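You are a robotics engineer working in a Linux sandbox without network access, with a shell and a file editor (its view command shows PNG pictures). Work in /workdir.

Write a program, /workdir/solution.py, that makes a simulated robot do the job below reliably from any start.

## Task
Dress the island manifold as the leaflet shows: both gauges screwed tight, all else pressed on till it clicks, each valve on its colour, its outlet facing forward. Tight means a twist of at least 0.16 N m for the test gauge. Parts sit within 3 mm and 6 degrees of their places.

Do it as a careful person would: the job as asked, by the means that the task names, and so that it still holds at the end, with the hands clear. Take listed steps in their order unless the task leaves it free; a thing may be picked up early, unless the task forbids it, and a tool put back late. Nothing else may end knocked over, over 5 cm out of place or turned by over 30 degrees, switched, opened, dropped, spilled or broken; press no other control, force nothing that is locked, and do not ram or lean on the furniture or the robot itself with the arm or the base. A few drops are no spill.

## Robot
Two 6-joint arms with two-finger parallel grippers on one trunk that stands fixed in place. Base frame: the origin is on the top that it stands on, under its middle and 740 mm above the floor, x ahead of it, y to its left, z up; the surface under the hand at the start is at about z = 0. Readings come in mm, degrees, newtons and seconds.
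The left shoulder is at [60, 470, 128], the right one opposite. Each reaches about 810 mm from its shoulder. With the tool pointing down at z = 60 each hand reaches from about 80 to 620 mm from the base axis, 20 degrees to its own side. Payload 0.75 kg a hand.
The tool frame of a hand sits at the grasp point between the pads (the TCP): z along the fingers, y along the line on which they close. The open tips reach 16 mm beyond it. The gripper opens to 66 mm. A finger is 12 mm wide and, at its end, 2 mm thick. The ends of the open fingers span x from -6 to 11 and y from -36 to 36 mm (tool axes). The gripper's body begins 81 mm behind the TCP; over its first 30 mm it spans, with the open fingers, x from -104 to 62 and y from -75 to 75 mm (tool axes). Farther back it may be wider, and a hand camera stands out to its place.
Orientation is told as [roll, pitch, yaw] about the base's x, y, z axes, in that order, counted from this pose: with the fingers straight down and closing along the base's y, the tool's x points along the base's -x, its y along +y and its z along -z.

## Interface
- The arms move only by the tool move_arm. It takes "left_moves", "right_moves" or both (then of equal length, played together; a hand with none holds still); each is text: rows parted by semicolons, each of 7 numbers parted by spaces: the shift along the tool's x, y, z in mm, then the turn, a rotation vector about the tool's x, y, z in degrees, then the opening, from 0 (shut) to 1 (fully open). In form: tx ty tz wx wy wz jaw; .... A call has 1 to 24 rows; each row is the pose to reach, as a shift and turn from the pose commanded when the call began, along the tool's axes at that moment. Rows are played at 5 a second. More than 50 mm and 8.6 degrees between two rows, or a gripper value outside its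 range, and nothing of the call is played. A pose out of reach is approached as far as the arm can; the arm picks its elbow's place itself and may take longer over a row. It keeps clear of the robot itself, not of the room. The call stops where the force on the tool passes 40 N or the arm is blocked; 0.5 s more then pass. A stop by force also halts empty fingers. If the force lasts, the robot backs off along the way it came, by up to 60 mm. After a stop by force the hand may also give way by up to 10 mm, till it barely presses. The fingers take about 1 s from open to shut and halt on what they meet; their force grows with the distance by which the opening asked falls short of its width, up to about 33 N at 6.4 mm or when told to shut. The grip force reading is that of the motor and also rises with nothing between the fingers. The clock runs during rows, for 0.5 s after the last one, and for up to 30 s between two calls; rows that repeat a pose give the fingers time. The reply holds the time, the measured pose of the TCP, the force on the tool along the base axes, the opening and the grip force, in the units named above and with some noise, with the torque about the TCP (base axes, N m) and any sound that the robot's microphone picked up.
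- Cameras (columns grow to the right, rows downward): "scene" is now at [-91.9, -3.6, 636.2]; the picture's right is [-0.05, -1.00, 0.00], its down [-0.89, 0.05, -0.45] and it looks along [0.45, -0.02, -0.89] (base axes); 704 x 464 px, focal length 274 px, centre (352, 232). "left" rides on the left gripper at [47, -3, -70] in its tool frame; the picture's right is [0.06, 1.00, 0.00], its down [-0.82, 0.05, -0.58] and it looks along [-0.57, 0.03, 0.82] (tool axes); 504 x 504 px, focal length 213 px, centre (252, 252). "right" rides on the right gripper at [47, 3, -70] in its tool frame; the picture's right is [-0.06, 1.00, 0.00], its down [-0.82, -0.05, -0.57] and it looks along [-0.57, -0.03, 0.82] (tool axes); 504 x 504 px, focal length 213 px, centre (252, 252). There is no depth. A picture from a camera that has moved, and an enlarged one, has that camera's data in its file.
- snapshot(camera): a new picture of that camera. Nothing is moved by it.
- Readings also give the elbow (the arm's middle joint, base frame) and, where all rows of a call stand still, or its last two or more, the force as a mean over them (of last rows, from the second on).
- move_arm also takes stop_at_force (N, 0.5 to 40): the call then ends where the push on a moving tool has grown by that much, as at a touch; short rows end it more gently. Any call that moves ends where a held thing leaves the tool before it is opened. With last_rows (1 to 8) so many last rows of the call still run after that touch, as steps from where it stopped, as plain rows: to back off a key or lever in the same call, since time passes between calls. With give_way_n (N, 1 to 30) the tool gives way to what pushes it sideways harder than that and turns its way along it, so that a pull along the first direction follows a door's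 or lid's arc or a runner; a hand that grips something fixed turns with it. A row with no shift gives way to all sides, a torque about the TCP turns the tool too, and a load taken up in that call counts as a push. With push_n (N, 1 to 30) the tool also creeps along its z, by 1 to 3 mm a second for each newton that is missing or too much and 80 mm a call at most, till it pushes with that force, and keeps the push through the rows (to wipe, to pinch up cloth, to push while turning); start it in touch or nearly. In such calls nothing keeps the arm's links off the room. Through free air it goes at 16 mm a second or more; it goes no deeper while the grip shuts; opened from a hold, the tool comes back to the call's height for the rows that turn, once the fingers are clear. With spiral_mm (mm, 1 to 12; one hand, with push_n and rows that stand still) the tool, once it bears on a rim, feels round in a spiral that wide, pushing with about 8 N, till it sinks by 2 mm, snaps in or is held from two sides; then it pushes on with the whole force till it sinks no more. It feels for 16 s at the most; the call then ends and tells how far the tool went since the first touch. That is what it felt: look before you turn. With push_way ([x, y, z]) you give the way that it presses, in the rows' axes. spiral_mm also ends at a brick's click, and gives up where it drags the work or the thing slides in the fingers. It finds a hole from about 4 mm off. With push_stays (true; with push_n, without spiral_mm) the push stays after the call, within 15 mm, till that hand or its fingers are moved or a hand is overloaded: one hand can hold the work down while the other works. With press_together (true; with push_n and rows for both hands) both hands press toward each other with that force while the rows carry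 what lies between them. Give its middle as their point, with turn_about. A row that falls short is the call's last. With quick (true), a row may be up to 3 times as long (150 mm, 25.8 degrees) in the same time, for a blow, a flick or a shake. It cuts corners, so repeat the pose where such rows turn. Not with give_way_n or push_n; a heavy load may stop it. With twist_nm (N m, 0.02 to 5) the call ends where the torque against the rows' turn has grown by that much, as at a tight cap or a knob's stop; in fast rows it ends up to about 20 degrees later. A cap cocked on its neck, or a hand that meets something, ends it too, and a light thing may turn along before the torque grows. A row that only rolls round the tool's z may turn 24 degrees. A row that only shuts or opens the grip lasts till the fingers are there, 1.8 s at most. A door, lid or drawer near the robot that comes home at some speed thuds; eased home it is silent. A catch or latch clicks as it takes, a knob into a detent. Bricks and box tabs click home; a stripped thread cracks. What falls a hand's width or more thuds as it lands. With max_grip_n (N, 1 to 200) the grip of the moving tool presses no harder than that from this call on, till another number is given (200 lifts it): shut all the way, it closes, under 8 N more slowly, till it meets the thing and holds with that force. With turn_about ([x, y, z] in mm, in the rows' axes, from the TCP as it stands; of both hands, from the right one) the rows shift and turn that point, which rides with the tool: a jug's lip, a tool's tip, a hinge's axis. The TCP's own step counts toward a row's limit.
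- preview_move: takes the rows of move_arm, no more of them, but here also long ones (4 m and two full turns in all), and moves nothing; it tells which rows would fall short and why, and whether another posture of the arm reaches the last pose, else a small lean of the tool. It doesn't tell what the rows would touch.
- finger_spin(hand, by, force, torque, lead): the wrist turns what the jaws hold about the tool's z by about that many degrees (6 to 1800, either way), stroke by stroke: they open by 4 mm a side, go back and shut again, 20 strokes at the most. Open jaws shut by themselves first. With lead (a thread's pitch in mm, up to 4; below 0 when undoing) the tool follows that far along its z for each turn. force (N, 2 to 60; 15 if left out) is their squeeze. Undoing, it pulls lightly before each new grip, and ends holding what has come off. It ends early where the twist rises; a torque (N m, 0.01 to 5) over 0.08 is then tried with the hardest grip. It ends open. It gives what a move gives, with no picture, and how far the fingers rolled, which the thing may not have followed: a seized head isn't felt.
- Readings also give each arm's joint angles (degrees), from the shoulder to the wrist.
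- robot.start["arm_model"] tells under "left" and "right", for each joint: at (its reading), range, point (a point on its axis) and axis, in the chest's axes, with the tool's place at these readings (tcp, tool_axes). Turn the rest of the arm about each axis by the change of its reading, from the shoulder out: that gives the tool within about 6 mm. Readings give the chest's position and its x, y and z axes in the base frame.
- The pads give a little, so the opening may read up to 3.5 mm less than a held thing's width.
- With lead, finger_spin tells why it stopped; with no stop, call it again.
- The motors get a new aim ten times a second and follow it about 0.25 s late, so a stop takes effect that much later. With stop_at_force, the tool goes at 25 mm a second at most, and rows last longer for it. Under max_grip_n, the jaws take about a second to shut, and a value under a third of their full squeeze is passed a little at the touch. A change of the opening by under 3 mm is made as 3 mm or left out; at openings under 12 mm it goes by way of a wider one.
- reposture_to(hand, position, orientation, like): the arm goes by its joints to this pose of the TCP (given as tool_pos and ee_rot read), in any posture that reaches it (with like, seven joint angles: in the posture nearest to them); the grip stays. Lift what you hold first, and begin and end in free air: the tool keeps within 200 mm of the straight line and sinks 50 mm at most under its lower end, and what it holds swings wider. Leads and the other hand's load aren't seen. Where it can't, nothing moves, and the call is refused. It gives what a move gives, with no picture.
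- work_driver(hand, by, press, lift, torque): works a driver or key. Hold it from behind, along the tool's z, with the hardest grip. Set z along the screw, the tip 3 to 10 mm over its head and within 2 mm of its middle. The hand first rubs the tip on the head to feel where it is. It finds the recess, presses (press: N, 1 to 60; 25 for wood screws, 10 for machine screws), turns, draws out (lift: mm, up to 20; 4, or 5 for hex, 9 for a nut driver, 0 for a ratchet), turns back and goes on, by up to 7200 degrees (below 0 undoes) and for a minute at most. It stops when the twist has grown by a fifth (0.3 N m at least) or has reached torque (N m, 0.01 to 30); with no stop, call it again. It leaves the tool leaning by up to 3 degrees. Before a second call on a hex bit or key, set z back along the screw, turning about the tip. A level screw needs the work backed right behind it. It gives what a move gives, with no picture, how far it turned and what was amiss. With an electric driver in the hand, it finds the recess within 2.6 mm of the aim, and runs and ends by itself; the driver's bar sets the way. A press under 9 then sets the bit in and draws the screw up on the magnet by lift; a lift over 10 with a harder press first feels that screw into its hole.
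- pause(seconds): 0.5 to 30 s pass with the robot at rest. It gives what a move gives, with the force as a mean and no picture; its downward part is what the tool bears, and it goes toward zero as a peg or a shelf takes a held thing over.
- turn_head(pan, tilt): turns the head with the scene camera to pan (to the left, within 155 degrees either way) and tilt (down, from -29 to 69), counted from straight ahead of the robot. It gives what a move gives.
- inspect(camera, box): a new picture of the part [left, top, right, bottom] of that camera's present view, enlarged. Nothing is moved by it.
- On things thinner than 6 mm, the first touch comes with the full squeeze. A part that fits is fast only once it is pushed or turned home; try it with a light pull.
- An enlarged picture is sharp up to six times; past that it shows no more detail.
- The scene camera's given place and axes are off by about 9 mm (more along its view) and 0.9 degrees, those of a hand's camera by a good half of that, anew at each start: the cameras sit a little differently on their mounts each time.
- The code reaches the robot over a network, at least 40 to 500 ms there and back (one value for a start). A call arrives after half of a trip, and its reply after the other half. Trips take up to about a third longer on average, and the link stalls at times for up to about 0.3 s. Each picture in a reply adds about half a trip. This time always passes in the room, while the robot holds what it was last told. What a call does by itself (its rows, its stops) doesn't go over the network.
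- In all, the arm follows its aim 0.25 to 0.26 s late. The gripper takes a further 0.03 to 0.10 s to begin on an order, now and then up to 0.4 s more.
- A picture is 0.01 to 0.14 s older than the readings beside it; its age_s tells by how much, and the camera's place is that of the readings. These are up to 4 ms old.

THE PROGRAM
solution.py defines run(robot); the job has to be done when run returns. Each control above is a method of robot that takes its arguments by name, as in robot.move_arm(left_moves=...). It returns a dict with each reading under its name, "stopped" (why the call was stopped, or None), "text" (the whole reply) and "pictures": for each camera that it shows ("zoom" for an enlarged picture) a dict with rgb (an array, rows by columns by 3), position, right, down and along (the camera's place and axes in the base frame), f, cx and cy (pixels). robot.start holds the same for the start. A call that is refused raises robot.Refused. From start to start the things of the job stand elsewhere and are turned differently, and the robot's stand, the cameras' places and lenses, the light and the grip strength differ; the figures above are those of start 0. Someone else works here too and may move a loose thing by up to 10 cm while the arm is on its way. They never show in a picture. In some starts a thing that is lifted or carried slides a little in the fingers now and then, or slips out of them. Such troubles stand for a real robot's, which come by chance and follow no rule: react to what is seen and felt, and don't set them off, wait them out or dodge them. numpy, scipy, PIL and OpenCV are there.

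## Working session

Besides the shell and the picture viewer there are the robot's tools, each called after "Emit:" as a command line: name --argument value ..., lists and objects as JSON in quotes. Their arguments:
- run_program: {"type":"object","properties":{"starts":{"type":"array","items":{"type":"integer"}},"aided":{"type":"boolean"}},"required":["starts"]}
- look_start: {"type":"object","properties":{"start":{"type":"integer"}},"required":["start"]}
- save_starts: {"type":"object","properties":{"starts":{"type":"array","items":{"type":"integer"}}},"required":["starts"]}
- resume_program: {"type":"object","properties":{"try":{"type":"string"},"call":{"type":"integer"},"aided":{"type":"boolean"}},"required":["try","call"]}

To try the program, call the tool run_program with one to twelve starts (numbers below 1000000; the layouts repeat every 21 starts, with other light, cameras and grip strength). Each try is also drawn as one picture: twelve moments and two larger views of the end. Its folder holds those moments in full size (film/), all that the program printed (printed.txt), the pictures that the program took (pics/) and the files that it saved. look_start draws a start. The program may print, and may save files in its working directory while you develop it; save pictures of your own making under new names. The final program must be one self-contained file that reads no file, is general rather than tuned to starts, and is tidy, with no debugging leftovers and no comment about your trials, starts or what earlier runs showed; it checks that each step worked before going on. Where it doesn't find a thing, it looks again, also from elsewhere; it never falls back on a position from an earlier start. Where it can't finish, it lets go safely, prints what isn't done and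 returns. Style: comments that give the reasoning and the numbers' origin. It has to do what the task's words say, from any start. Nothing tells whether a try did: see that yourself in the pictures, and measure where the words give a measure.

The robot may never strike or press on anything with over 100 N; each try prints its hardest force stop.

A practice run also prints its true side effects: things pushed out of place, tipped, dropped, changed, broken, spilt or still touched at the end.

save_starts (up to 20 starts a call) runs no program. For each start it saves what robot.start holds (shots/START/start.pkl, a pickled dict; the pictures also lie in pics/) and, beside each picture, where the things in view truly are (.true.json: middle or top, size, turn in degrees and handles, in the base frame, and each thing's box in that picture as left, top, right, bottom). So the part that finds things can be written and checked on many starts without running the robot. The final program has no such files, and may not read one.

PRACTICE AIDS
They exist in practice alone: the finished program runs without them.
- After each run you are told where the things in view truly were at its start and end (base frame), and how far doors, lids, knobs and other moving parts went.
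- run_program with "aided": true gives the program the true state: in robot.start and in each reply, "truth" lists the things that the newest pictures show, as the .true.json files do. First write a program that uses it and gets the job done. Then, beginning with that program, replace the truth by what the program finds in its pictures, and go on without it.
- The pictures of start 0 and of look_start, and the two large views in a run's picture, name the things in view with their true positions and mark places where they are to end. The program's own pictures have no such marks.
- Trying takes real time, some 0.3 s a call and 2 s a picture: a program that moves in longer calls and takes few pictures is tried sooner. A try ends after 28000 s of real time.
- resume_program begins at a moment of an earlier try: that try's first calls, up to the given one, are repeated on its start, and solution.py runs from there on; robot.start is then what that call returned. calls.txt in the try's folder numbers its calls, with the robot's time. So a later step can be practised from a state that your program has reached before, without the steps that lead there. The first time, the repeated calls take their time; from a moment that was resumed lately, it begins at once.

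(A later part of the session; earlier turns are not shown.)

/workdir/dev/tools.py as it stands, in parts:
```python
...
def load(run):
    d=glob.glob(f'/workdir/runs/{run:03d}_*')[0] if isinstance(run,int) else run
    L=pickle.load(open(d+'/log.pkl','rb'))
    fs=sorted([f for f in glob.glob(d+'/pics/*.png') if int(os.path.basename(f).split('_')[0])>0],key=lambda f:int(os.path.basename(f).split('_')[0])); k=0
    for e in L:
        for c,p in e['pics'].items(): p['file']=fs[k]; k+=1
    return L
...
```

```bash
cd /workdir; cat src/d_see.py
```

```text
# --------------------------------------------------------------------------------------------------
# Seeing: a picture's colours are read as materials, and shapes are fitted to it.
# --------------------------------------------------------------------------------------------------

WOOD_TINT = np.array([1.0, 0.825, 0.635], np.float32)       # the bench top, measured against the leaflet's white
BIN_LOW, BIN_STEP, BIN_COUNT = np.array([0.05, 0.0, -2.6]), np.array([0.008, 0.008, 0.15]), np.array([96, 90, 26])


def colour_features(colour):
    """Share of red, share of blue and log brightness. The small floor calms the grain in dark pixels."""
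    total = colour.sum(-1) + 0.09
    return np.stack([(colour[..., 0] + 0.03) / total, (colour[..., 2] + 0.03) / total, np.log(total / 2.55)], -1)


def colour_bins(colour):
    cell = np.clip(((colour_features(colour) - BIN_LOW) / BIN_STEP).astype(np.int32), 0, BIN_COUNT - 1)
    return (cell[..., 0] * BIN_COUNT[1] + cell[..., 1]) * BIN_COUNT[2] + cell[..., 2]


def likelihood_table():
    """Log likelihood of each colour bin under each material. WOOD and OTHER stand for any background."""
    centres = BIN_LOW + (np.indices(BIN_COUNT).reshape(3, -1).T + 0.5) * BIN_STEP
    density = np.zeros((OTHER + 1, len(centres)))
    for material, weight, *numbers in COLOURS:
        a, b, c = ((centres - numbers[:3]) / numbers[3:6]).T
        tie = numbers[6]
        square = (a * a - 2 * tie * a * b + b * b) / (1 - tie * tie) + c * c
        density[material] += weight * np.exp(-square / 2) / (15.75 * np.prod(numbers[3:6]) * np.sqrt(1 - tie * tie))
    clutter = density[:OTHER].mean(0)
    density[WOOD] = density[OTHER] = 0.75 * density[WOOD] + 0.1 * density[BOARD] + 0.08 * density[BLACK] + 0.07 * clutter
    return np.log(density + 0.15).astype(np.float32)


LIKELIHOOD = likelihood_table()
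EVIDENCE = np.clip(LIKELIHOOD - LIKELIHOOD[WOOD], -2, 2) / 2     # for a material against the background, -1 to 1


def camera_pose(picture):
    axes = np.array([picture["right"], picture["down"], picture["along"]], float).T
    return pose_of(Rotation.from_matrix(axes).as_matrix(), picture["position"])


class View:
    """A picture, where it was taken from, and the robot's own parts that may stand in it."""

    def __init__(self, picture, pose, wood_rgb, screens=()):
        self.pose, self.screens = pose, list(screens)
        self.focal, self.centre = picture["f"], np.array([picture["cx"], picture["cy"]]) - 0.5
        self.colour = cv2.GaussianBlur(picture["rgb"].astype(np.float32), (0, 0), 0.7) * (WOOD_TINT / np.float32(wood_rgb))
        self.size = np.array(self.colour.shape[1::-1])
        self.bins = colour_bins(self.colour)

    @property
    def eye(self):
        return self.pose[:3, 3]

    def project(self, points):
        local = (points - self.eye) @ self.pose[:3, :3]
        return self.focal * local[..., :2] / np.maximum(local[..., 2:], 1e-3) + self.centre

    def rays(self, pixels):
        return unit(np.c_[(pixels - self.centre) / self.focal, np.ones(len(pixels))]) @ self.pose[:3, :3].T

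    def holds(self, pixels, margin=0):
        return np.all((pixels >= margin) & (pixels <= self.size - 1 - margin), -1)

    def bins_at(self, pixels):
        cell = np.clip(pixels + 0.5, 0, self.size - 1).astype(int)
        return self.bins[cell[..., 1], cell[..., 0]]

    def on_level(self, pixels, height):
        rays = self.rays(pixels)
        return self.eye + rays * (height - self.eye[2]) / np.minimum(rays[:, 2:], -1e-3)

    def per_mm(self, point):
        return self.focal / max((point - self.eye) @ self.pose[:3, 2], 20)


def placed(group, pose):
    return [(shape, pose @ local) for shape, local in group]


def expected_edges(things, view, others):
    """Where edges between two materials should show: points, picture normals and both materials."""
    points, ways = [], []
    for shape, pose in things:
        local, way = shape.contour(carry(inv(pose), view.eye))
        points.append(carry(pose, local))
        ways.append(way @ pose[:3, :3].T * shape.spacing)
    points, ways = np.concatenate(points), np.concatenate(ways)
    pixels = view.project(points)
    along = view.project(points + ways) - pixels
    # Samples closer than 3 px tell nothing new: thin them out evenly.
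    keep = view.holds(pixels, 4) & (np.arange(len(points)) * 0.618034 % 1 < norm(along, axis=1) / 3)
    points, pixels, normals = points[keep], pixels[keep], unit(along[keep] @ [[0, 1], [-1, 0]])
    beside = pixels[:, None] + normals[:, None] * np.array([-2.2, -0.6, 0.6, 2.2])[:, None]
    hits = cast_all(things + others + view.screens, view.eye, view.rays(beside.reshape(-1, 2)))
    depth, material, owner = (values.reshape(-1, 4) for values in hits)
    material[material == OTHER] = WOOD
    front = np.where(depth[:, 1] < depth[:, 2], 1, 2)[:, None]
    distance = norm(points - view.eye, axis=1)
    shows = ((np.abs(np.take_along_axis(depth, front, 1)[:, 0] - distance) < 2 + 6 * np.sqrt(distance / view.focal))
             & (np.take_along_axis(owner, front, 1)[:, 0] < len(things)) & (depth.min(1) > distance - 14)
             & (material[:, 0] == material[:, 1]) & (material[:, 2] == material[:, 3]) & (material[:, 1] != material[:, 2]))
    return points[shows], normals[shows], material[shows, 1:3]


def find_edges(view, pixels, normals, materials, reach):
    """Search up to reach px along each normal for a colour step between the two materials; NaN for none."""
    steps = np.arange(-reach - 3, reach + 4)
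    line = pixels[:, None] + normals[:, None] * steps[:, None]
    aside = (normals @ [[0, 1.2], [-1.2, 0]])[:, None]
    colour = sum(cv2.remap(view.colour, np.float32(line + side * aside), None, cv2.INTER_LINEAR,
                           borderMode=cv2.BORDER_REPLICATE) for side in (-1, 0, 1)) / 3
    bins = colour_bins(colour)
    vote = np.clip(LIKELIHOOD[materials[:, :1], bins] - LIKELIHOOD[materials[:, 1:], bins], -2, 2) / 2
    before = (vote[:, :-6] + vote[:, 1:-5]) / 2
    after = (vote[:, 5:-1] + vote[:, 6:]) / 2
    slope = norm(colour[:, 2:] - colour[:, :-2], axis=2)
    left, here, right = slope[:, 1:-3], slope[:, 2:-2], slope[:, 3:-1]
    score = before - after + here / (here.max(1, keepdims=True) + 0.02) - 0.7 * (steps[3:-3] / reach) ** 2
    score[(here < left) | (here < right) | (here < 0.04) | (before - after < 0.7)] = -np.inf
    rows, best = np.arange(len(pixels)), score.argmax(1)
    left, here, right = left[rows, best], here[rows, best], right[rows, best]
    offset = best - reach + 0.5 * (left - right) / np.minimum(left - 2 * here + right, -1e-6)
    return np.where(np.isfinite(score[rows, best]), offset, np.nan)


class Fit:
    """pose; share of the expected edges that were found in place; their number; the step's covariance."""

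    def __init__(self, pose, share, count, covariance):
        self.pose, self.share, self.count, self.covariance = pose, share, count, covariance

    @property
    def doubt(self):
        return np.sqrt(np.diag(self.covariance))


def fit_edges(group, pose, views, others, frame, sigma, reaches, centre=None):
    """Move a rigid group of shapes from pose till its edges lie on those in the views.

    The group is expected at centre (pose if left out), give or take sigma: three shifts along and three
    turns about the axes of frame. reaches are the search lengths of the rounds, in mm at the group."""
    centre = pose if centre is None else centre
    step = to_step(inv(frame) @ pose @ inv(centre) @ frame)
    prior = np.diag(1 / np.square(sigma, dtype=float))
    information, share, count = prior, 0.0, 0
    for reach_mm in reaches:
        found, expected = [], 0
        for view in views:
            points, normals, materials = expected_edges(placed(group, pose), view, others)
            if len(points) < 6:
                continue
            pixels = view.project(points)
            scale = view.focal / np.median(norm(points - view.eye, axis=1))
            reach = int(np.clip(np.ceil(reach_mm * scale), 2, 40))
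            offset = find_edges(view, pixels, normals, materials, reach)
            hit = np.isfinite(offset)
            expected += len(points)
            # An edge is good to half a pixel, and the shapes to 0.12 mm.
            found.append((view, carry(inv(pose), points[hit]), normals[hit], np.sum(pixels * normals, 1)[hit] + offset[hit],
                          np.hypot(0.5, 0.12 * scale), reach))
        if not expected:
            break
        for tighten in (2, 3, 5, 8):
            moved = frame @ from_step(step)
            information, pull, count = prior.copy(), -prior @ step, 0
            for view, local, normals, target, noise, reach in found:
                points = carry(pose, local)
                miss = target - np.sum(view.project(points) * normals, 1)
                seen = (points - view.eye) @ view.pose[:3, :3]
                slope = np.c_[normals, -np.sum(normals * seen[:, :2], 1) / seen[:, 2]] * view.focal / seen[:, 2:]
                slope = slope @ view.pose[:3, :3].T @ frame[:3, :3]
                jacobian = np.c_[slope, np.radians(np.cross((points - moved[:3, 3]) @ frame[:3, :3], slope))]
                width = max(reach / tighten, 1.3 * noise)
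                # Neighbouring samples err alike: count about four as one.
                weight = 1 / (1 + (miss / width) ** 2) ** 2 / (4 * noise ** 2)
                information += jacobian.T @ (jacobian * weight[:, None])
                pull += jacobian.T @ (weight * miss)
                count += np.sum(np.abs(miss) < 2.5 * noise)
            step = step + np.linalg.solve(information, pull)
            pose = frame @ from_step(step) @ inv(frame) @ centre
        share = count / expected
    return Fit(pose, share, count, np.linalg.inv(information))


def surface_samples(things, view, others=(), number=500):
    """Points spread evenly over the things' outline in the view, their materials and the mm2 that each stands for."""
    shape, pose = things[0]
    middle = carry(pose, shape.middle)
    way = unit(middle - view.eye)
    across = unit(np.cross(way, view.pose[:3, 1]))
    pitch = 2.2 * shape.radius / np.sqrt(number)
    cells = grid(span(1.1 * shape.radius, pitch), span(1.1 * shape.radius, pitch))
    rays = unit(middle + cells[:, :1] * across + cells[:, 1:] * np.cross(way, across) - view.eye)
    depth, material, owner = cast_all(things + list(others), view.eye, rays)
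    keep = (owner >= 0) & (owner < len(things)) & (material != OTHER)
    return view.eye + rays[keep] * depth[keep, None], material[keep], pitch ** 2


def evidence(view, points, materials, hidden=None):
    """For each point, how much its pixel speaks for its material; 0 where it can't be seen."""
    pixels = view.project(points)
    votes = EVIDENCE[materials, view.bins_at(pixels)] * view.holds(pixels)
    if hidden is not None:
        cell = np.clip(pixels + 0.5, 0, view.size - 1).astype(int)
        votes = votes * ~hidden[cell[..., 1], cell[..., 0]]
    return votes
```

```bash
cd /workdir; cat dev/lib0.py dev/tools.py dev/cal1.py dev/col0.py
```

```text
import numpy as np, pickle, time
from scipy.spatial.transform import Rotation as Rot
rad=np.radians; deg=np.degrees
def rx(a): c,s=np.cos(rad(a)),np.sin(rad(a)); return np.array([[1,0,0],[0,c,-s],[0,s,c]])
def ry(a): c,s=np.cos(rad(a)),np.sin(rad(a)); return np.array([[c,0,s],[0,1,0],[-s,0,c]])
def rz(a): c,s=np.cos(rad(a)),np.sin(rad(a)); return np.array([[c,-s,0],[s,c,0],[0,0,1]])
DOWN=np.diag([-1.,1,-1])
M=np.array([[0,0,1.],[0,1,0],[-1,0,0]])
def T(R=None,p=(0,0,0)):
    t=np.eye(4); t[:3,3]=p
    if R is not None: t[:3,:3]=R
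    return t
def inv(t): return T(t[:3,:3].T,-t[:3,:3].T@t[:3,3])
def rv(R): return deg(Rot.from_matrix(R).as_rotvec())
def ex(v): return Rot.from_rotvec(rad(np.asarray(v,float))).as_matrix()
def rpy(a): return rz(a[2])@ry(a[1])@rx(a[0])@DOWN
def to_rpy(R): return Rot.from_matrix(R@DOWN).as_euler('xyz',degrees=True)
SG={'left':-1,'right':1}
SH={'left':np.array([60,470,128.]),'right':np.array([60,-470,128.])}
LO=np.array([-175,-104,2,-175,-105,-175.]); HI=np.array([175,70,178,175,126,175.])
def fk(h,q):
    s=SG[h]; R=rz(s*q[0])@ry(q[1]); e=SH[h]+R@[60,0,300]
    R=R@ry(q[2]-90); w=e+R@[300,0,0]
    R=R@rx(s*q[3])@ry(q[4])@rx(s*q[5])@M
    return T(R,w+200*R[:,2])
def ik(h,t):
    s=SG[h]; R=t[:3,:3]; w=t[:3,3]-200*R[:,2]-SH[h]
    q1=deg(np.arctan2(w[1],w[0])); r=np.hypot(w[0],w[1]); d=np.hypot(r,w[2]); a=np.hypot(60,300)
    if d>a+300-1e-6: return None
    up=deg(np.arctan2(w[2],r))+deg(np.arccos((a*a+d*d-9e4)/(2*a*d)))
    q2=90-up-deg(np.arctan2(60,300))
    q3=180-deg(np.arccos((a*a+9e4-d*d)/(2*a*300)))+deg(np.arctan2(60,300))
    W=(rz(q1)@ry(q2+q3-90)).T@R@M.T
    q5=deg(np.arccos(np.clip(W[0,0],-1,1))); q4=deg(np.arctan2(W[1,0],-W[2,0])); q6=deg(np.arctan2(W[0,1],W[0,2]))
    return np.array([s*q1,q2,q3,s*q4,q5,s*q6])
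def q6(r,h): q=r[h+'_joint angles']; return np.array([q[0],q[1],q[3],q[4],q[5],q[6]])
def pose(r,h): return T(rpy(r[h+'_ee_rot']),r[h+'_tool_pos'])
def campose(p): return T(np.array([p['right'],p['down'],p['along']]).T,p['position'])
class Bot:
    def __init__(s,robot):
        s.r=robot; s.last=robot.start; s.log=[]; s.n=0
        s.cmd={h:pose(robot.start,h) for h in SG}; s.jaw={h:1. for h in SG}
    def call(s,name,tag='',**k):
        r=getattr(s.r,name)(**k); s.n+=1
        if 'time' in r: s.last=r
        e={a:b for a,b in r.items() if a!='pictures'}
        e['pics']={c:{a:b for a,b in p.items() if a!='rgb'} for c,p in r.get('pictures',{}).items()}
        e.update(n=s.n,name=name,args=k,tag=tag,cmd={h:s.cmd[h].copy() for h in SG},state={a:b for a,b in s.last.items() if a not in('pictures','truth','text')})
        s.log.append(e); return r
    def save(s): pickle.dump(s.log,open('log.pkl','wb'))
    def rep(s,h,t):
        q=ik(h,t); s.call('reposture_to',hand=h,position=[float(x) for x in t[:3,3]],orientation=[float(x) for x in to_rpy(t[:3,:3])],like=[float(x) for x in (q[0],q[1],0,*q[2:])]); s.cmd[h]=t.copy()
    def move(s,h,t=None,jaw=None,step=30,hold=0,tag="",**k):
        if t is None: t=s.cmd[h]
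        if jaw is not None: s.jaw[h]=jaw
        d=inv(s.cmd[h])@t; w=rv(d[:3,:3]); n=int(max(1,np.ceil(np.linalg.norm(d[:3,3])/step),np.ceil(np.linalg.norm(w)/8)))
        rows=[' '.join('%.3f'%x for x in (*(d[:3,3]*min(1,i/n)),*(w*min(1,i/n)),s.jaw[h])) for i in range(1,n+1+hold)]
        s.cmd[h]=t.copy()
        return s.call("move_arm",tag=tag,**{h+'_moves':';'.join(rows)},**k)
def look_pose(target,dist,yaw,tilt=0,roll=0):
    R=rz(yaw)@ry(-tilt)@rx(roll)@DOWN
    cam=np.asarray(target)-dist*(R@[-0.57,0,0.82])
    return T(R,cam-R@[47,0,-70])
import pickle, glob, numpy as np, os
from PIL import Image, ImageDraw
def load(run):
    d=glob.glob(f'/workdir/runs/{run:03d}_*')[0] if isinstance(run,int) else run
    L=pickle.load(open(d+'/log.pkl','rb'))
    fs=sorted([f for f in glob.glob(d+'/pics/*.png') if int(os.path.basename(f).split('_')[0])>0],key=lambda f:int(os.path.basename(f).split('_')[0])); k=0
    for e in L:
        for c,p in e['pics'].items(): p['file']=fs[k]; k+=1
    return L
def pics(L,tag=None):
    out=[]
    for e in L:
        for c,p in e['pics'].items():
            if tag is None or e['tag']==tag:
                p['rgb']=np.array(Image.open(p['file']).convert('RGB')); p['e']=e; out.append(p)
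    return out
def sheet(ims,name,cols=3,size=None,labels=None):
    ims=[Image.open(i).convert('RGB') if isinstance(i,str) else (Image.fromarray(i) if isinstance(i,np.ndarray) else i) for i in ims]
    if size: ims=[i.resize((size,round(i.height*size/i.width)),Image.LANCZOS) for i in ims]
    w=max(i.width for i in ims); h=max(i.height for i in ims)
    W=Image.new('RGB',(w*cols,h*((len(ims)+cols-1)//cols)))
    for k,i in enumerate(ims):
        W.paste(i,((k%cols)*w,(k//cols)*h)); ImageDraw.Draw(W).text(((k%cols)*w+3,(k//cols)*h+3),str(labels[k] if labels else k),fill='yellow')
    W.save('/workdir/pics/'+name+'.png')
from eng import *
def camnom(h):
    s=-lib0.SG[h]
    return pose_of(Rotation.from_matrix(np.array([[.06*s,.998,0],[-.8165,.049*s,-.5755],[-.5745,.0345*s,.8178]]).T).as_matrix(),[47.2,-2.8*s,-69.5])
CAL={'left':np.array([1.34,.31,-.16,-3.43,.02,1.17,1.38,3.61,-3.69,-.36,-.24,-.02]),'right':np.array([1.18,.5,-.56,-1.93,.27,-.18,-4.06,-1.18,7.51,.31,.41,0])}
TM=shift(318.28,10.8,0)@rot_z(-.06)
wood={'left':(165,143,107),'right':(220,185,137),'scene':(143,114,80)}
def true_tool(h,read): return lib0.fk(h,lib0.ik(h,read)+CAL[h][:6])
def view1(p,gap=66):
    h=p['e']['args']['camera']; t=true_tool(h,camera_pose(p)@inv(camnom(h)))
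    return View(p,t@from_step(CAL[h][6:])@camnom(h),wood[h],fingers(t,gap))
def coarse(S,rests,v,at,half=12,yaws=range(0,360,15)):
    best=(-1e9,None)
    G=np.c_[grid(span(half,2),span(half,2)),np.zeros(len(span(half,2))**2)]
    for r in rests:
        for y in yaws:
            p=shift(*at)@rot_z(y)@r; P,m,a=surface_samples([(S,p)],v)
            sc=evidence(v,P[None]+G[:,None],m).sum(1)*a; i=sc.argmax()
            if sc[i]>best[0]: best=(sc[i],shift(*G[i])@p)
    return best
COLOURS=[(WOOD,1,.407,.258,-.1,.014,.014,.35,-.7),(BOARD,1,.446,.21,.0,.015,.018,.35,-.7),(BRASS,1,.51,.115,-.1,.04,.045,.45,-.7),
(COPPER,1,.55,.17,-.3,.04,.03,.4,-.6),(STEEL,1,.345,.32,0,.02,.02,.45,-.7),(WHITE,1,.34,.325,.35,.015,.018,.3,-.7),(BLACK,1,.35,.32,-1.5,.05,.04,.5,-.5),
(RED,1,.62,.19,-.45,.045,.025,.4,-.8),(BLUE,1,.21,.49,-.1,.04,.05,.45,-.8),(GREEN,1,.25,.28,-.4,.04,.03,.4,0),(YELLOW,1,.5,.09,.05,.03,.035,.3,-.6)]
```

```bash
cd /workdir; cat dev/models.py dev/eng.py
```

```text
# parametric dev versions of the models
class D(dict):
    __getattr__=dict.__getitem__
MAN=D(row=42,ye=150,yn=90,y1=25,dy=60,zt=45.7,rt=13.9,zs=87.4,rs=7.6,rb=6.05,zc=65.3,rc=11.5,zb=18.00,bx0=-89,bx1=89,by0=-200,by1=200,sl=16.4,rsl=14.7,re=17.1,re2=16,ze=89.6,zr=86.7,rr=15,rh=16.2,yh0=134,yh1=175.3,yend=-182.40,ycap=-173.3,rcap=15.2,yc1=119.5,yc2=-125.2,wc=6.5,rcl=15.2,zn=78.8,zh=65.5,hx=21.7,rn=7.8,xl0=-86.7,xl1=-69.5,yl0=124.8,yl1=174.9,yo0=-115.1,yo1=15,ta=90,tw=5.50,tl=17,tr=15,xr=66,zra=10,wr=8)
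def manifold(p=MAN):
    s=Shape(3.0)
    s.box(UP,(p.bx0,p.bx1),(p.by0,p.by1),(0,p.zb),OTHER)
    for y in ((p.yl0,p.yl1),(p.yo0,p.yo1)): s.box(UP,(p.xl0,p.xl1),y,(p.zb,p.zb+.2),WHITE)
    for y in (p.yc1,p.yc2): s.box(UP,(-p.xr,p.xr),(y-p.wr,y+p.wr),(p.zb,p.zb+p.zra),OTHER)
    for x,ring,cols in ((-p.row,BLUE,(None,BLUE,GREEN,WHITE)),(p.row,RED,(None,RED,YELLOW,None))):
        tube=shift(x,0,p.zt)@rot_x(-90)
        s.turned(tube,(0,p.yend),COPPER,(p.rcap,p.yend),COPPER,(p.rcap,p.ycap),COPPER,(p.rt,p.ycap),COPPER,(p.rt,p.yh0),BRASS,(p.rh,p.yh0),BRASS,(p.rh,p.yh1),BRASS,(0,p.yh1))
        for y in (p.yc1,p.yc2): s.turned(tube,(p.rt,y-p.wc),STEEL,(p.rcl,y-p.wc),STEEL,(p.rcl,y+p.wc),STEEL,(p.rt,y+p.wc))
        s.turned(shift(x,p.ye),(p.re2,p.zt),BRASS,(p.re2,p.zt+16),BRASS,(p.re,p.zt+17),BRASS,(p.re,p.zr),BRASS,(p.rr,p.zr),ring,(p.rr,p.ze),ring,(11.3,p.ze),ring,(0,p.ze-12))
        s.hexagon(shift(x,p.yn),p.hx,p.zt+10,p.zh,BRASS).turned(shift(x,p.yn),(p.rn,p.zh),BRASS,(p.rn,p.zn-1.5),BRASS,(4,p.zn),OTHER,(0,p.zn))
        for i,c in enumerate(cols):
            y=p.y1-i*p.dy
            s.turned(shift(x,y),(p.rc-1,p.zt),c or COPPER,(p.rc-1,p.zc-1.5),COPPER,(p.rc,p.zc-1.5),COPPER,(p.rc,p.zc),COPPER,(p.rs,p.zc),COPPER,(p.rs,p.zs-.8),COPPER,(p.rs-.8,p.zs),COPPER,(p.rb,p.zs),BLACK,(0,p.zs))
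            if c:
                s.turned(tube,(p.rsl,y-p.sl),c,(p.rsl,y+p.sl))
                s.box(shift(x,y,p.zt)@rot_y(-p.ta),(-p.tw,p.tw),(-p.tl,p.tl),(p.tr-.2,p.tr),WHITE)
    return s.done()
VAL=D(r0=12.7,h1=4.5,r1=13.2,h2=7.5,r2=13.5,h3=21.5,h4=23,r4=11.3,h5=28,r5=10,h6=48,h7=53.5,hx=19,rs=3.4,h8=64,ho=38,ro=5.8,xo=20,xe=28.5,ox=14.3,rb=8.2)
def valve(c,p=VAL):
    s=Shape(1.2)
    s.turned(UP,(0,12),OTHER,(p.rb,1),c,(p.r0,0),c,(p.r0,p.h1),BRASS,(p.r1,p.h1),BRASS,(p.r1,p.h2),c,(p.r2,p.h2),c,(p.r2,p.h3),BRASS,(p.r1,p.h3),BRASS,(p.r1,p.h4),BRASS,(p.r4,p.h5),BRASS,(p.r5,p.h5),BRASS,(p.r5,p.h6))
    s.hexagon(UP,p.hx,p.h6,p.h7,BRASS).turned(UP,(p.rs,p.h7),STEEL,(p.rs,p.h8-1.2),STEEL,(p.rs-1,p.h8),STEEL,(0,p.h8))
    o=shift(z=p.ho)@rot_y(90)
    s.turned(o,(p.ro,7),BRASS,(p.ro,p.xo)).hexagon(o,p.ox,p.xo,p.xe,STEEL)
    return s.done()
ARR=D(r0=12.7,h1=4.5,r1=13.3,h2=23,r2=11.3,h3=28,hx=22.5,h4=32.5,r=11.1,h5=49,h6=67.5,h7=72.5,h8=76,h9=85,r9=8.5,h10=93,rb=8.2)
def arrester(p=ARR):
    s=Shape(1.5)
    s.turned(UP,(0,12),OTHER,(p.rb,1),WHITE,(p.r0,0),WHITE,(p.r0,p.h1),BRASS,(p.r1,p.h1),BRASS,(p.r1,p.h2),BRASS,(p.r2,p.h3),BRASS,(p.hx/1.9,p.h3),BRASS,(p.hx/1.9,p.h4),BRASS,(p.r,p.h4),COPPER,(p.r,p.h5),WHITE,(p.r,p.h6),BLUE,(p.r,p.h7),WHITE,(p.r,p.h8),COPPER,(p.r,p.h9),COPPER,(p.r9,p.h10-1),COPPER,(0,p.h10))
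    return s.done()
CAP=D(r0=12.7,h1=4.5,r1=13.3,h2=23,r2=11.3,h3=28,r3=10,h4=31,rb=8.2)
def cap(p=CAP):
    s=Shape(1.2)
    s.turned(UP,(0,12),OTHER,(p.rb,1),WHITE,(p.r0,0),STEEL,(p.r0,p.h1),BRASS,(p.r1,p.h1),BRASS,(p.r1,p.h2),BRASS,(p.r2,p.h3),BRASS,(p.r3,p.h4),BRASS,(0,p.h4))
    return s.done()
GAU=D(rn=15,hn=17,rk=10,h1=28,r=24.8,h2=45,r2=25.5,h3=50,rd=23,hd=49,rh=2.3)
def gauge(p=GAU):
    s=Shape(1.8)
    s.turned(UP,(0,8),OTHER,(7,0),BRASS,(p.rn,0),BRASS,(p.rn,p.hn),BRASS,(p.rk,p.hn),BRASS,(p.rk,p.h1),BLACK,(p.r,p.h1),BLACK,(p.r,p.h2),STEEL,(p.r2,p.h2),STEEL,(p.r2,p.h3),STEEL,(p.rd,p.h3),STEEL,(p.rd,p.hd),WHITE,(p.rh,p.hd),BLACK,(0,p.hd))
    return s.done()
WHE=D(rh=8,h1=5,r=16.7,h2=16.5,r2=14.7,h3=18.5,rc=5.6,h4=19)
def wheel(c,p=WHE):
    s=Shape(1.2)
    s.turned(UP,(0,6),OTHER,(3.5,0),c,(p.rh,0),c,(p.rh,p.h1),c,(p.r,p.h1),c,(p.r,p.h2),c,(p.r2,p.h3),c,(p.rc,p.h3),STEEL,(p.rc,p.h4),STEEL,(0,p.h4))
    return s.done()
PIP=D(r=11.1,rb=8.5,h=110)
def pipe(c,p=PIP):
    s=Shape(2.0)
    s.turned(UP,(0,0),OTHER,(p.rb,0),c,(p.r,0),c,(p.r,p.h-.8),c,(p.r-.8,p.h),c,(p.rb,p.h),OTHER,(0,p.h))
    return s.done()
import os
_c='col1.py' if os.path.exists('/workdir/dev/col1.py') else 'col0.py'
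for f in ('../src/a_geom.py','../src/b_shape.py',_c,'../src/d_see.py','models.py'): exec(open(os.path.join('/workdir/dev',f)).read())
from tools import *
import lib0, time
np.set_printoptions(suppress=True,precision=2,linewidth=170)
def overlay(view,things,others=[],k=2,rgb=None,reach=3):
    im=np.clip(view.colour*150,0,255).astype(np.uint8)
    im=cv2.resize(im,None,fx=k,fy=k,interpolation=cv2.INTER_CUBIC)
    P,n,m=expected_edges(things,view,others)
    if len(P):
        u=view.project(P); o=find_edges(view,u,n,m,reach)
        for a,b in zip(u,o): cv2.circle(im,tuple(((a+.5)*k*16-8).astype(int).tolist()),14,(0,255,0) if abs(b)<1.3 else ((255,0,255) if np.isfinite(b) else (0,255,255)),-1,cv2.LINE_AA,4)
    return im
def fingers(tool,gap):
    s=Shape(50)
    for g in (-1,1):
        # frame: z along tool x
        F=pose_of(np.array([[0,0,1.],[g,0,0],[0,g,0]]))
        c=[(gap/2-1.5,19*g),(gap/2-1.5,-80*g),(gap/2+38,-80*g),(gap/2+5,19*g)]
        s.prism(F,c if g>0 else c[::-1],-10,14,OTHER)
    return [(s.done(),tool)]
def locate(group,pose,view,half=(7,7,7),stepa=1.75):
    # coarse search over turns of the camera
    P,m,_=surface_samples(placed(group,pose),view,view.screens,6000)
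    k=(m!=BOARD)&view.holds(view.project(P),-60); P,m=P[k],m[k]
    G=grid(*[span(h,stepa) for h in half]); Rm=Rotation.from_rotvec(G,degrees=True).as_matrix()
    loc=(P-view.eye)@view.pose[:3,:3]
    Q=np.einsum('hij,nj->hni',Rm,loc)@view.pose[:3,:3].T+view.eye
    sc=evidence(view,Q,m).sum(1); i=sc.argmax()
    return view.pose@pose_of(Rm[i])@inv(view.pose)@pose
from scipy.spatial import cKDTree
def param_ba(build,par,fixed,views,poses,reaches,frame_h=0,psig=3.0,pose_sig=(30,30,30,10,10,10),others=None,verbose=True):
    par=D({k:v+(0 if k in fixed else 1.234e-3) for k,v in par.items()}); free=[k for k in par if k not in fixed]; poses=[p.copy() for p in poses]
    for reach_mm in reaches:
        S=build(par); SP=[build(D({**par,k:par[k]+1e-5})) for k in free]
        H=np.eye(len(free))/psig**2; g=np.zeros(len(free)); tot=[];cache=[]
        for i,v in enumerate(views):
            oth=others[i] if others else []
            poses[i]=fit_edges([(S,UP)],poses[i],[v],oth,poses[i]@shift(z=frame_h),pose_sig,[reach_mm]).pose; pose=poses[i]
            P,n,m=expected_edges([(S,pose)],v,oth)
            if len(P)<10: continue
            u=v.project(P); sc=v.focal/np.median(norm(P-v.eye,axis=1)); R=int(np.clip(np.ceil(reach_mm*sc),2,40))
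            o=find_edges(v,u,n,m,R); k=np.isfinite(o); tot.append(np.mean(np.abs(o)<1)); P,n,o,u=P[k],n[k],o[k],u[k]
            eye=carry(inv(pose),v.eye); A=S.contour(eye)[0]; idx=cKDTree(A).query(carry(inv(pose),P))[1]
            J=[]
            for s in SP:
                B=s.contour(eye)[0]
                J.append(np.sum((v.project(carry(pose,B[idx]))-u)*n,1)/1e-5 if len(B)==len(A) else 0*o)
            K=[np.sum((v.project(carry(pose@shift(z=frame_h)@from_step(e*1e-4)@shift(z=-frame_h),A[idx]))-u)*n,1)/1e-4 for e in np.eye(6)]
            J=np.clip(np.array(J).T,-50,50);K=np.array(K).T; w=1/(1+(o/max(R/2.5,.8))**2)/(.25+(.1*sc)**2)
            KK=K.T@(K*w[:,None])+np.diag(1/np.square(pose_sig)); JK=J.T@(K*w[:,None])
            H+=J.T@(J*w[:,None])-JK@np.linalg.solve(KK,JK.T); g+=J.T@(w*o)-JK@np.linalg.solve(KK,K.T@(w*o)); cache.append((i,KK,JK,K.T@(w*o)))
        d=np.linalg.solve(H,g)
        for k,x in zip(free,d): par[k]+=x
        for i,KK,JK,b in cache: poses[i]=poses[i]@shift(z=frame_h)@from_step(np.linalg.solve(KK,b-JK.T@d))@shift(z=-frame_h)
        if verbose: print(reach_mm,'%.3f'%np.mean(tot),'max step %.2f'%np.abs(d).max(),flush=True)
    sd=np.sqrt(np.diag(np.linalg.inv(H)))
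    print('D('+','.join('%s=%.2f'%kv for kv in par.items())+')'); print('weak:',[k for k,s in zip(free,sd) if s>.3])
    return par,poses
```

View /workdir/start0/pics/000_scene.png

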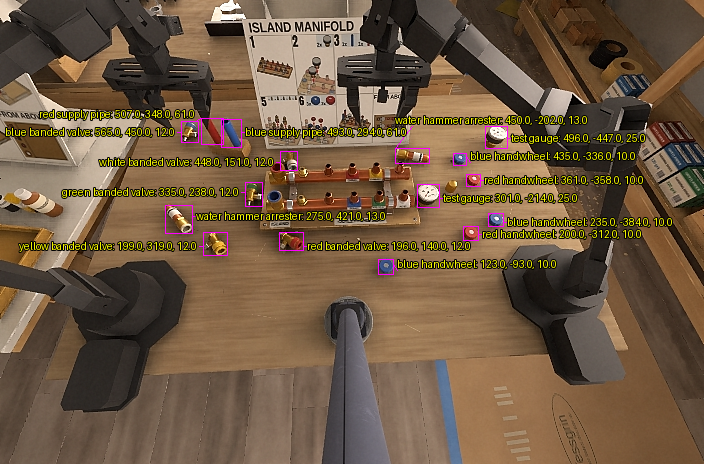

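```bash
cd /workdir; cat dev/e4.py; ls pics; ls runs/006_start1; python -c "
import json
d=json.load(open([f for f in __import__('glob').glob('shots/1/pics/*scene*.true.json')][0]))
for t in (d if isinstance(d,list) else d.get('things',d)): print(t)
"
```

```text
def run(robot):
    b=Bot(robot)
    for h,p,tilt,yaw in (('right',[150,-30,0],0,0),('right',[270,-260,0],0,0),('right',[150,-40,0],20,0),('left',[150,230,0],0,0)):
        t=T(rz(yaw)@ry(-tilt)@DOWN,np.array(p)+[0,0,120]); b.rep(h,t); b.move(h,jaw=0,hold=4)
        t[2,3]=35; b.move(h,t,step=15)
        for k in range(16):
            t=t.copy(); t[2,3]-=5; r=b.move(h,t,hold=2,tag='press')
            if r['stopped'] or np.linalg.norm(r[h+'_force'])>30: break
            if k==9: b.call('snapshot',camera=h,tag='load')
        print(h,k,r['stopped'],r[h+'_force'])
        b.call('snapshot',camera=h,tag='load')
        t=t.copy(); t[2,3]=150; b.move(h,t,step=15)
    b.save()
a.png
b.png
c.png
lay0.png
lay1.png
lay2.png
lay3.png
leaf.png
parts.png
calls.txt
film
film.png
log.pkl
pics
printed.txt
solution.py
{'name': 'red banded valve', 'centre': [492.0, 306.0, 12.0], 'size': [27.0, 42.0, 64.0], 'yaw': 138.0, 'tilt': 93, 'foot_top_z': [-6.0, 30.0], 'box': [178, 163, 206, 180]}
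{'name': 'red handwheel', 'centre': [308.0, -407.0, 10.0], 'size': [34.0, 34.0, 19.0], 'yaw': 106.0, 'tilt': 0, 'foot_top_z': [0.0, 19.0], 'box': [499, 197, 517, 212]}
{'name': 'yellow banded valve', 'centre': [109.0, 72.0, 12.0], 'size': [27.0, 42.0, 64.0], 'yaw': -152.0, 'tilt': 93, 'foot_top_z': [-6.0, 30.0], 'box': [281, 297, 308, 331]}
{'name': 'red handwheel', 'centre': [202.0, -132.0, 10.0], 'size': [34.0, 34.0, 19.0], 'yaw': -115.0, 'tilt': 0, 'foot_top_z': [0.0, 19.0], 'box': [387, 252, 404, 269]}
{'name': 'blue banded valve', 'centre': [211.0, 272.0, 12.0], 'size': [27.0, 42.0, 64.0], 'yaw': -1.0, 'tilt': 93, 'foot_top_z': [-6.0, 30.0], 'box': [173, 268, 210, 295]}
{'name': 'blue handwheel', 'centre': [390.0, -431.0, 10.0], 'size': [34.0, 34.0, 19.0], 'yaw': 19.0, 'tilt': 0, 'foot_top_z': [0.0, 19.0], 'box': [498, 168, 514, 182]}
{'name': 'green banded valve', 'centre': [484.0, 417.0, 12.0], 'size': [27.0, 42.0, 64.0], 'yaw': 165.0, 'tilt': 93, 'foot_top_z': [-6.0, 30.0], 'box': [126, 167, 158, 187]}
{'name': 'blue handwheel', 'centre': [133.0, -150.0, 10.0], 'size': [34.0, 34.0, 19.0], 'yaw': 148.0, 'tilt': 0, 'foot_top_z': [0.0, 19.0], 'box': [402, 282, 420, 301]}
{'name': 'white banded valve', 'centre': [198.0, 149.0, 12.0], 'size': [27.0, 42.0, 64.0], 'yaw': 0.0, 'tilt': 93, 'foot_top_z': [-6.0, 30.0], 'box': [238, 267, 272, 294]}
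{'name': 'blue handwheel', 'centre': [369.0, -250.0, 10.0], 'size': [34.0, 34.0, 19.0], 'yaw': -172.0, 'tilt': 0, 'foot_top_z': [0.0, 19.0], 'box': [425, 182, 440, 197]}
{'name': 'test gauge', 'centre': [163.0, -358.0, 25.0], 'size': [51.0, 51.0, 50.0], 'yaw': -107.0, 'tilt': 0, 'foot_top_z': [0.0, 50.0], 'box': [499, 245, 530, 274]}
{'name': 'water hammer arrester', 'centre': [465.0, 231.0, 12.0], 'size': [27.0, 27.0, 93.0], 'yaw': -36.0, 'tilt': 92, 'foot_top_z': [-6.0, 31.0], 'box': [205, 165, 240, 190]}
{'name': 'red supply pipe', 'centre': [376.0, 363.0, 61.0], 'size': [22.0, 22.0, 110.0], 'yaw': -104.0, 'tilt': 0, 'foot_top_z': [6.0, 116.0], 'box': [127, 180, 158, 212]}
{'name': 'test gauge', 'centre': [454.0, -252.0, 25.0], 'size': [51.0, 51.0, 50.0], 'yaw': -157.0, 'tilt': 0, 'foot_top_z': [0.0, 50.0], 'box': [416, 142, 439, 169]}
{'name': 'water hammer arrester', 'centre': [361.0, -346.0, 13.0], 'size': [27.0, 27.0, 93.0], 'yaw': 178.0, 'tilt': 92, 'foot_top_z': [-3.0, 28.0], 'box': [464, 168, 484, 206]}
{'name': 'blue supply pipe', 'centre': [362.0, 308.0, 61.0], 'size': [22.0, 22.0, 110.0], 'yaw': -104.0, 'tilt': 0, 'foot_top_z': [6.0, 116.0], 'box': [154, 183, 183, 215]}
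```

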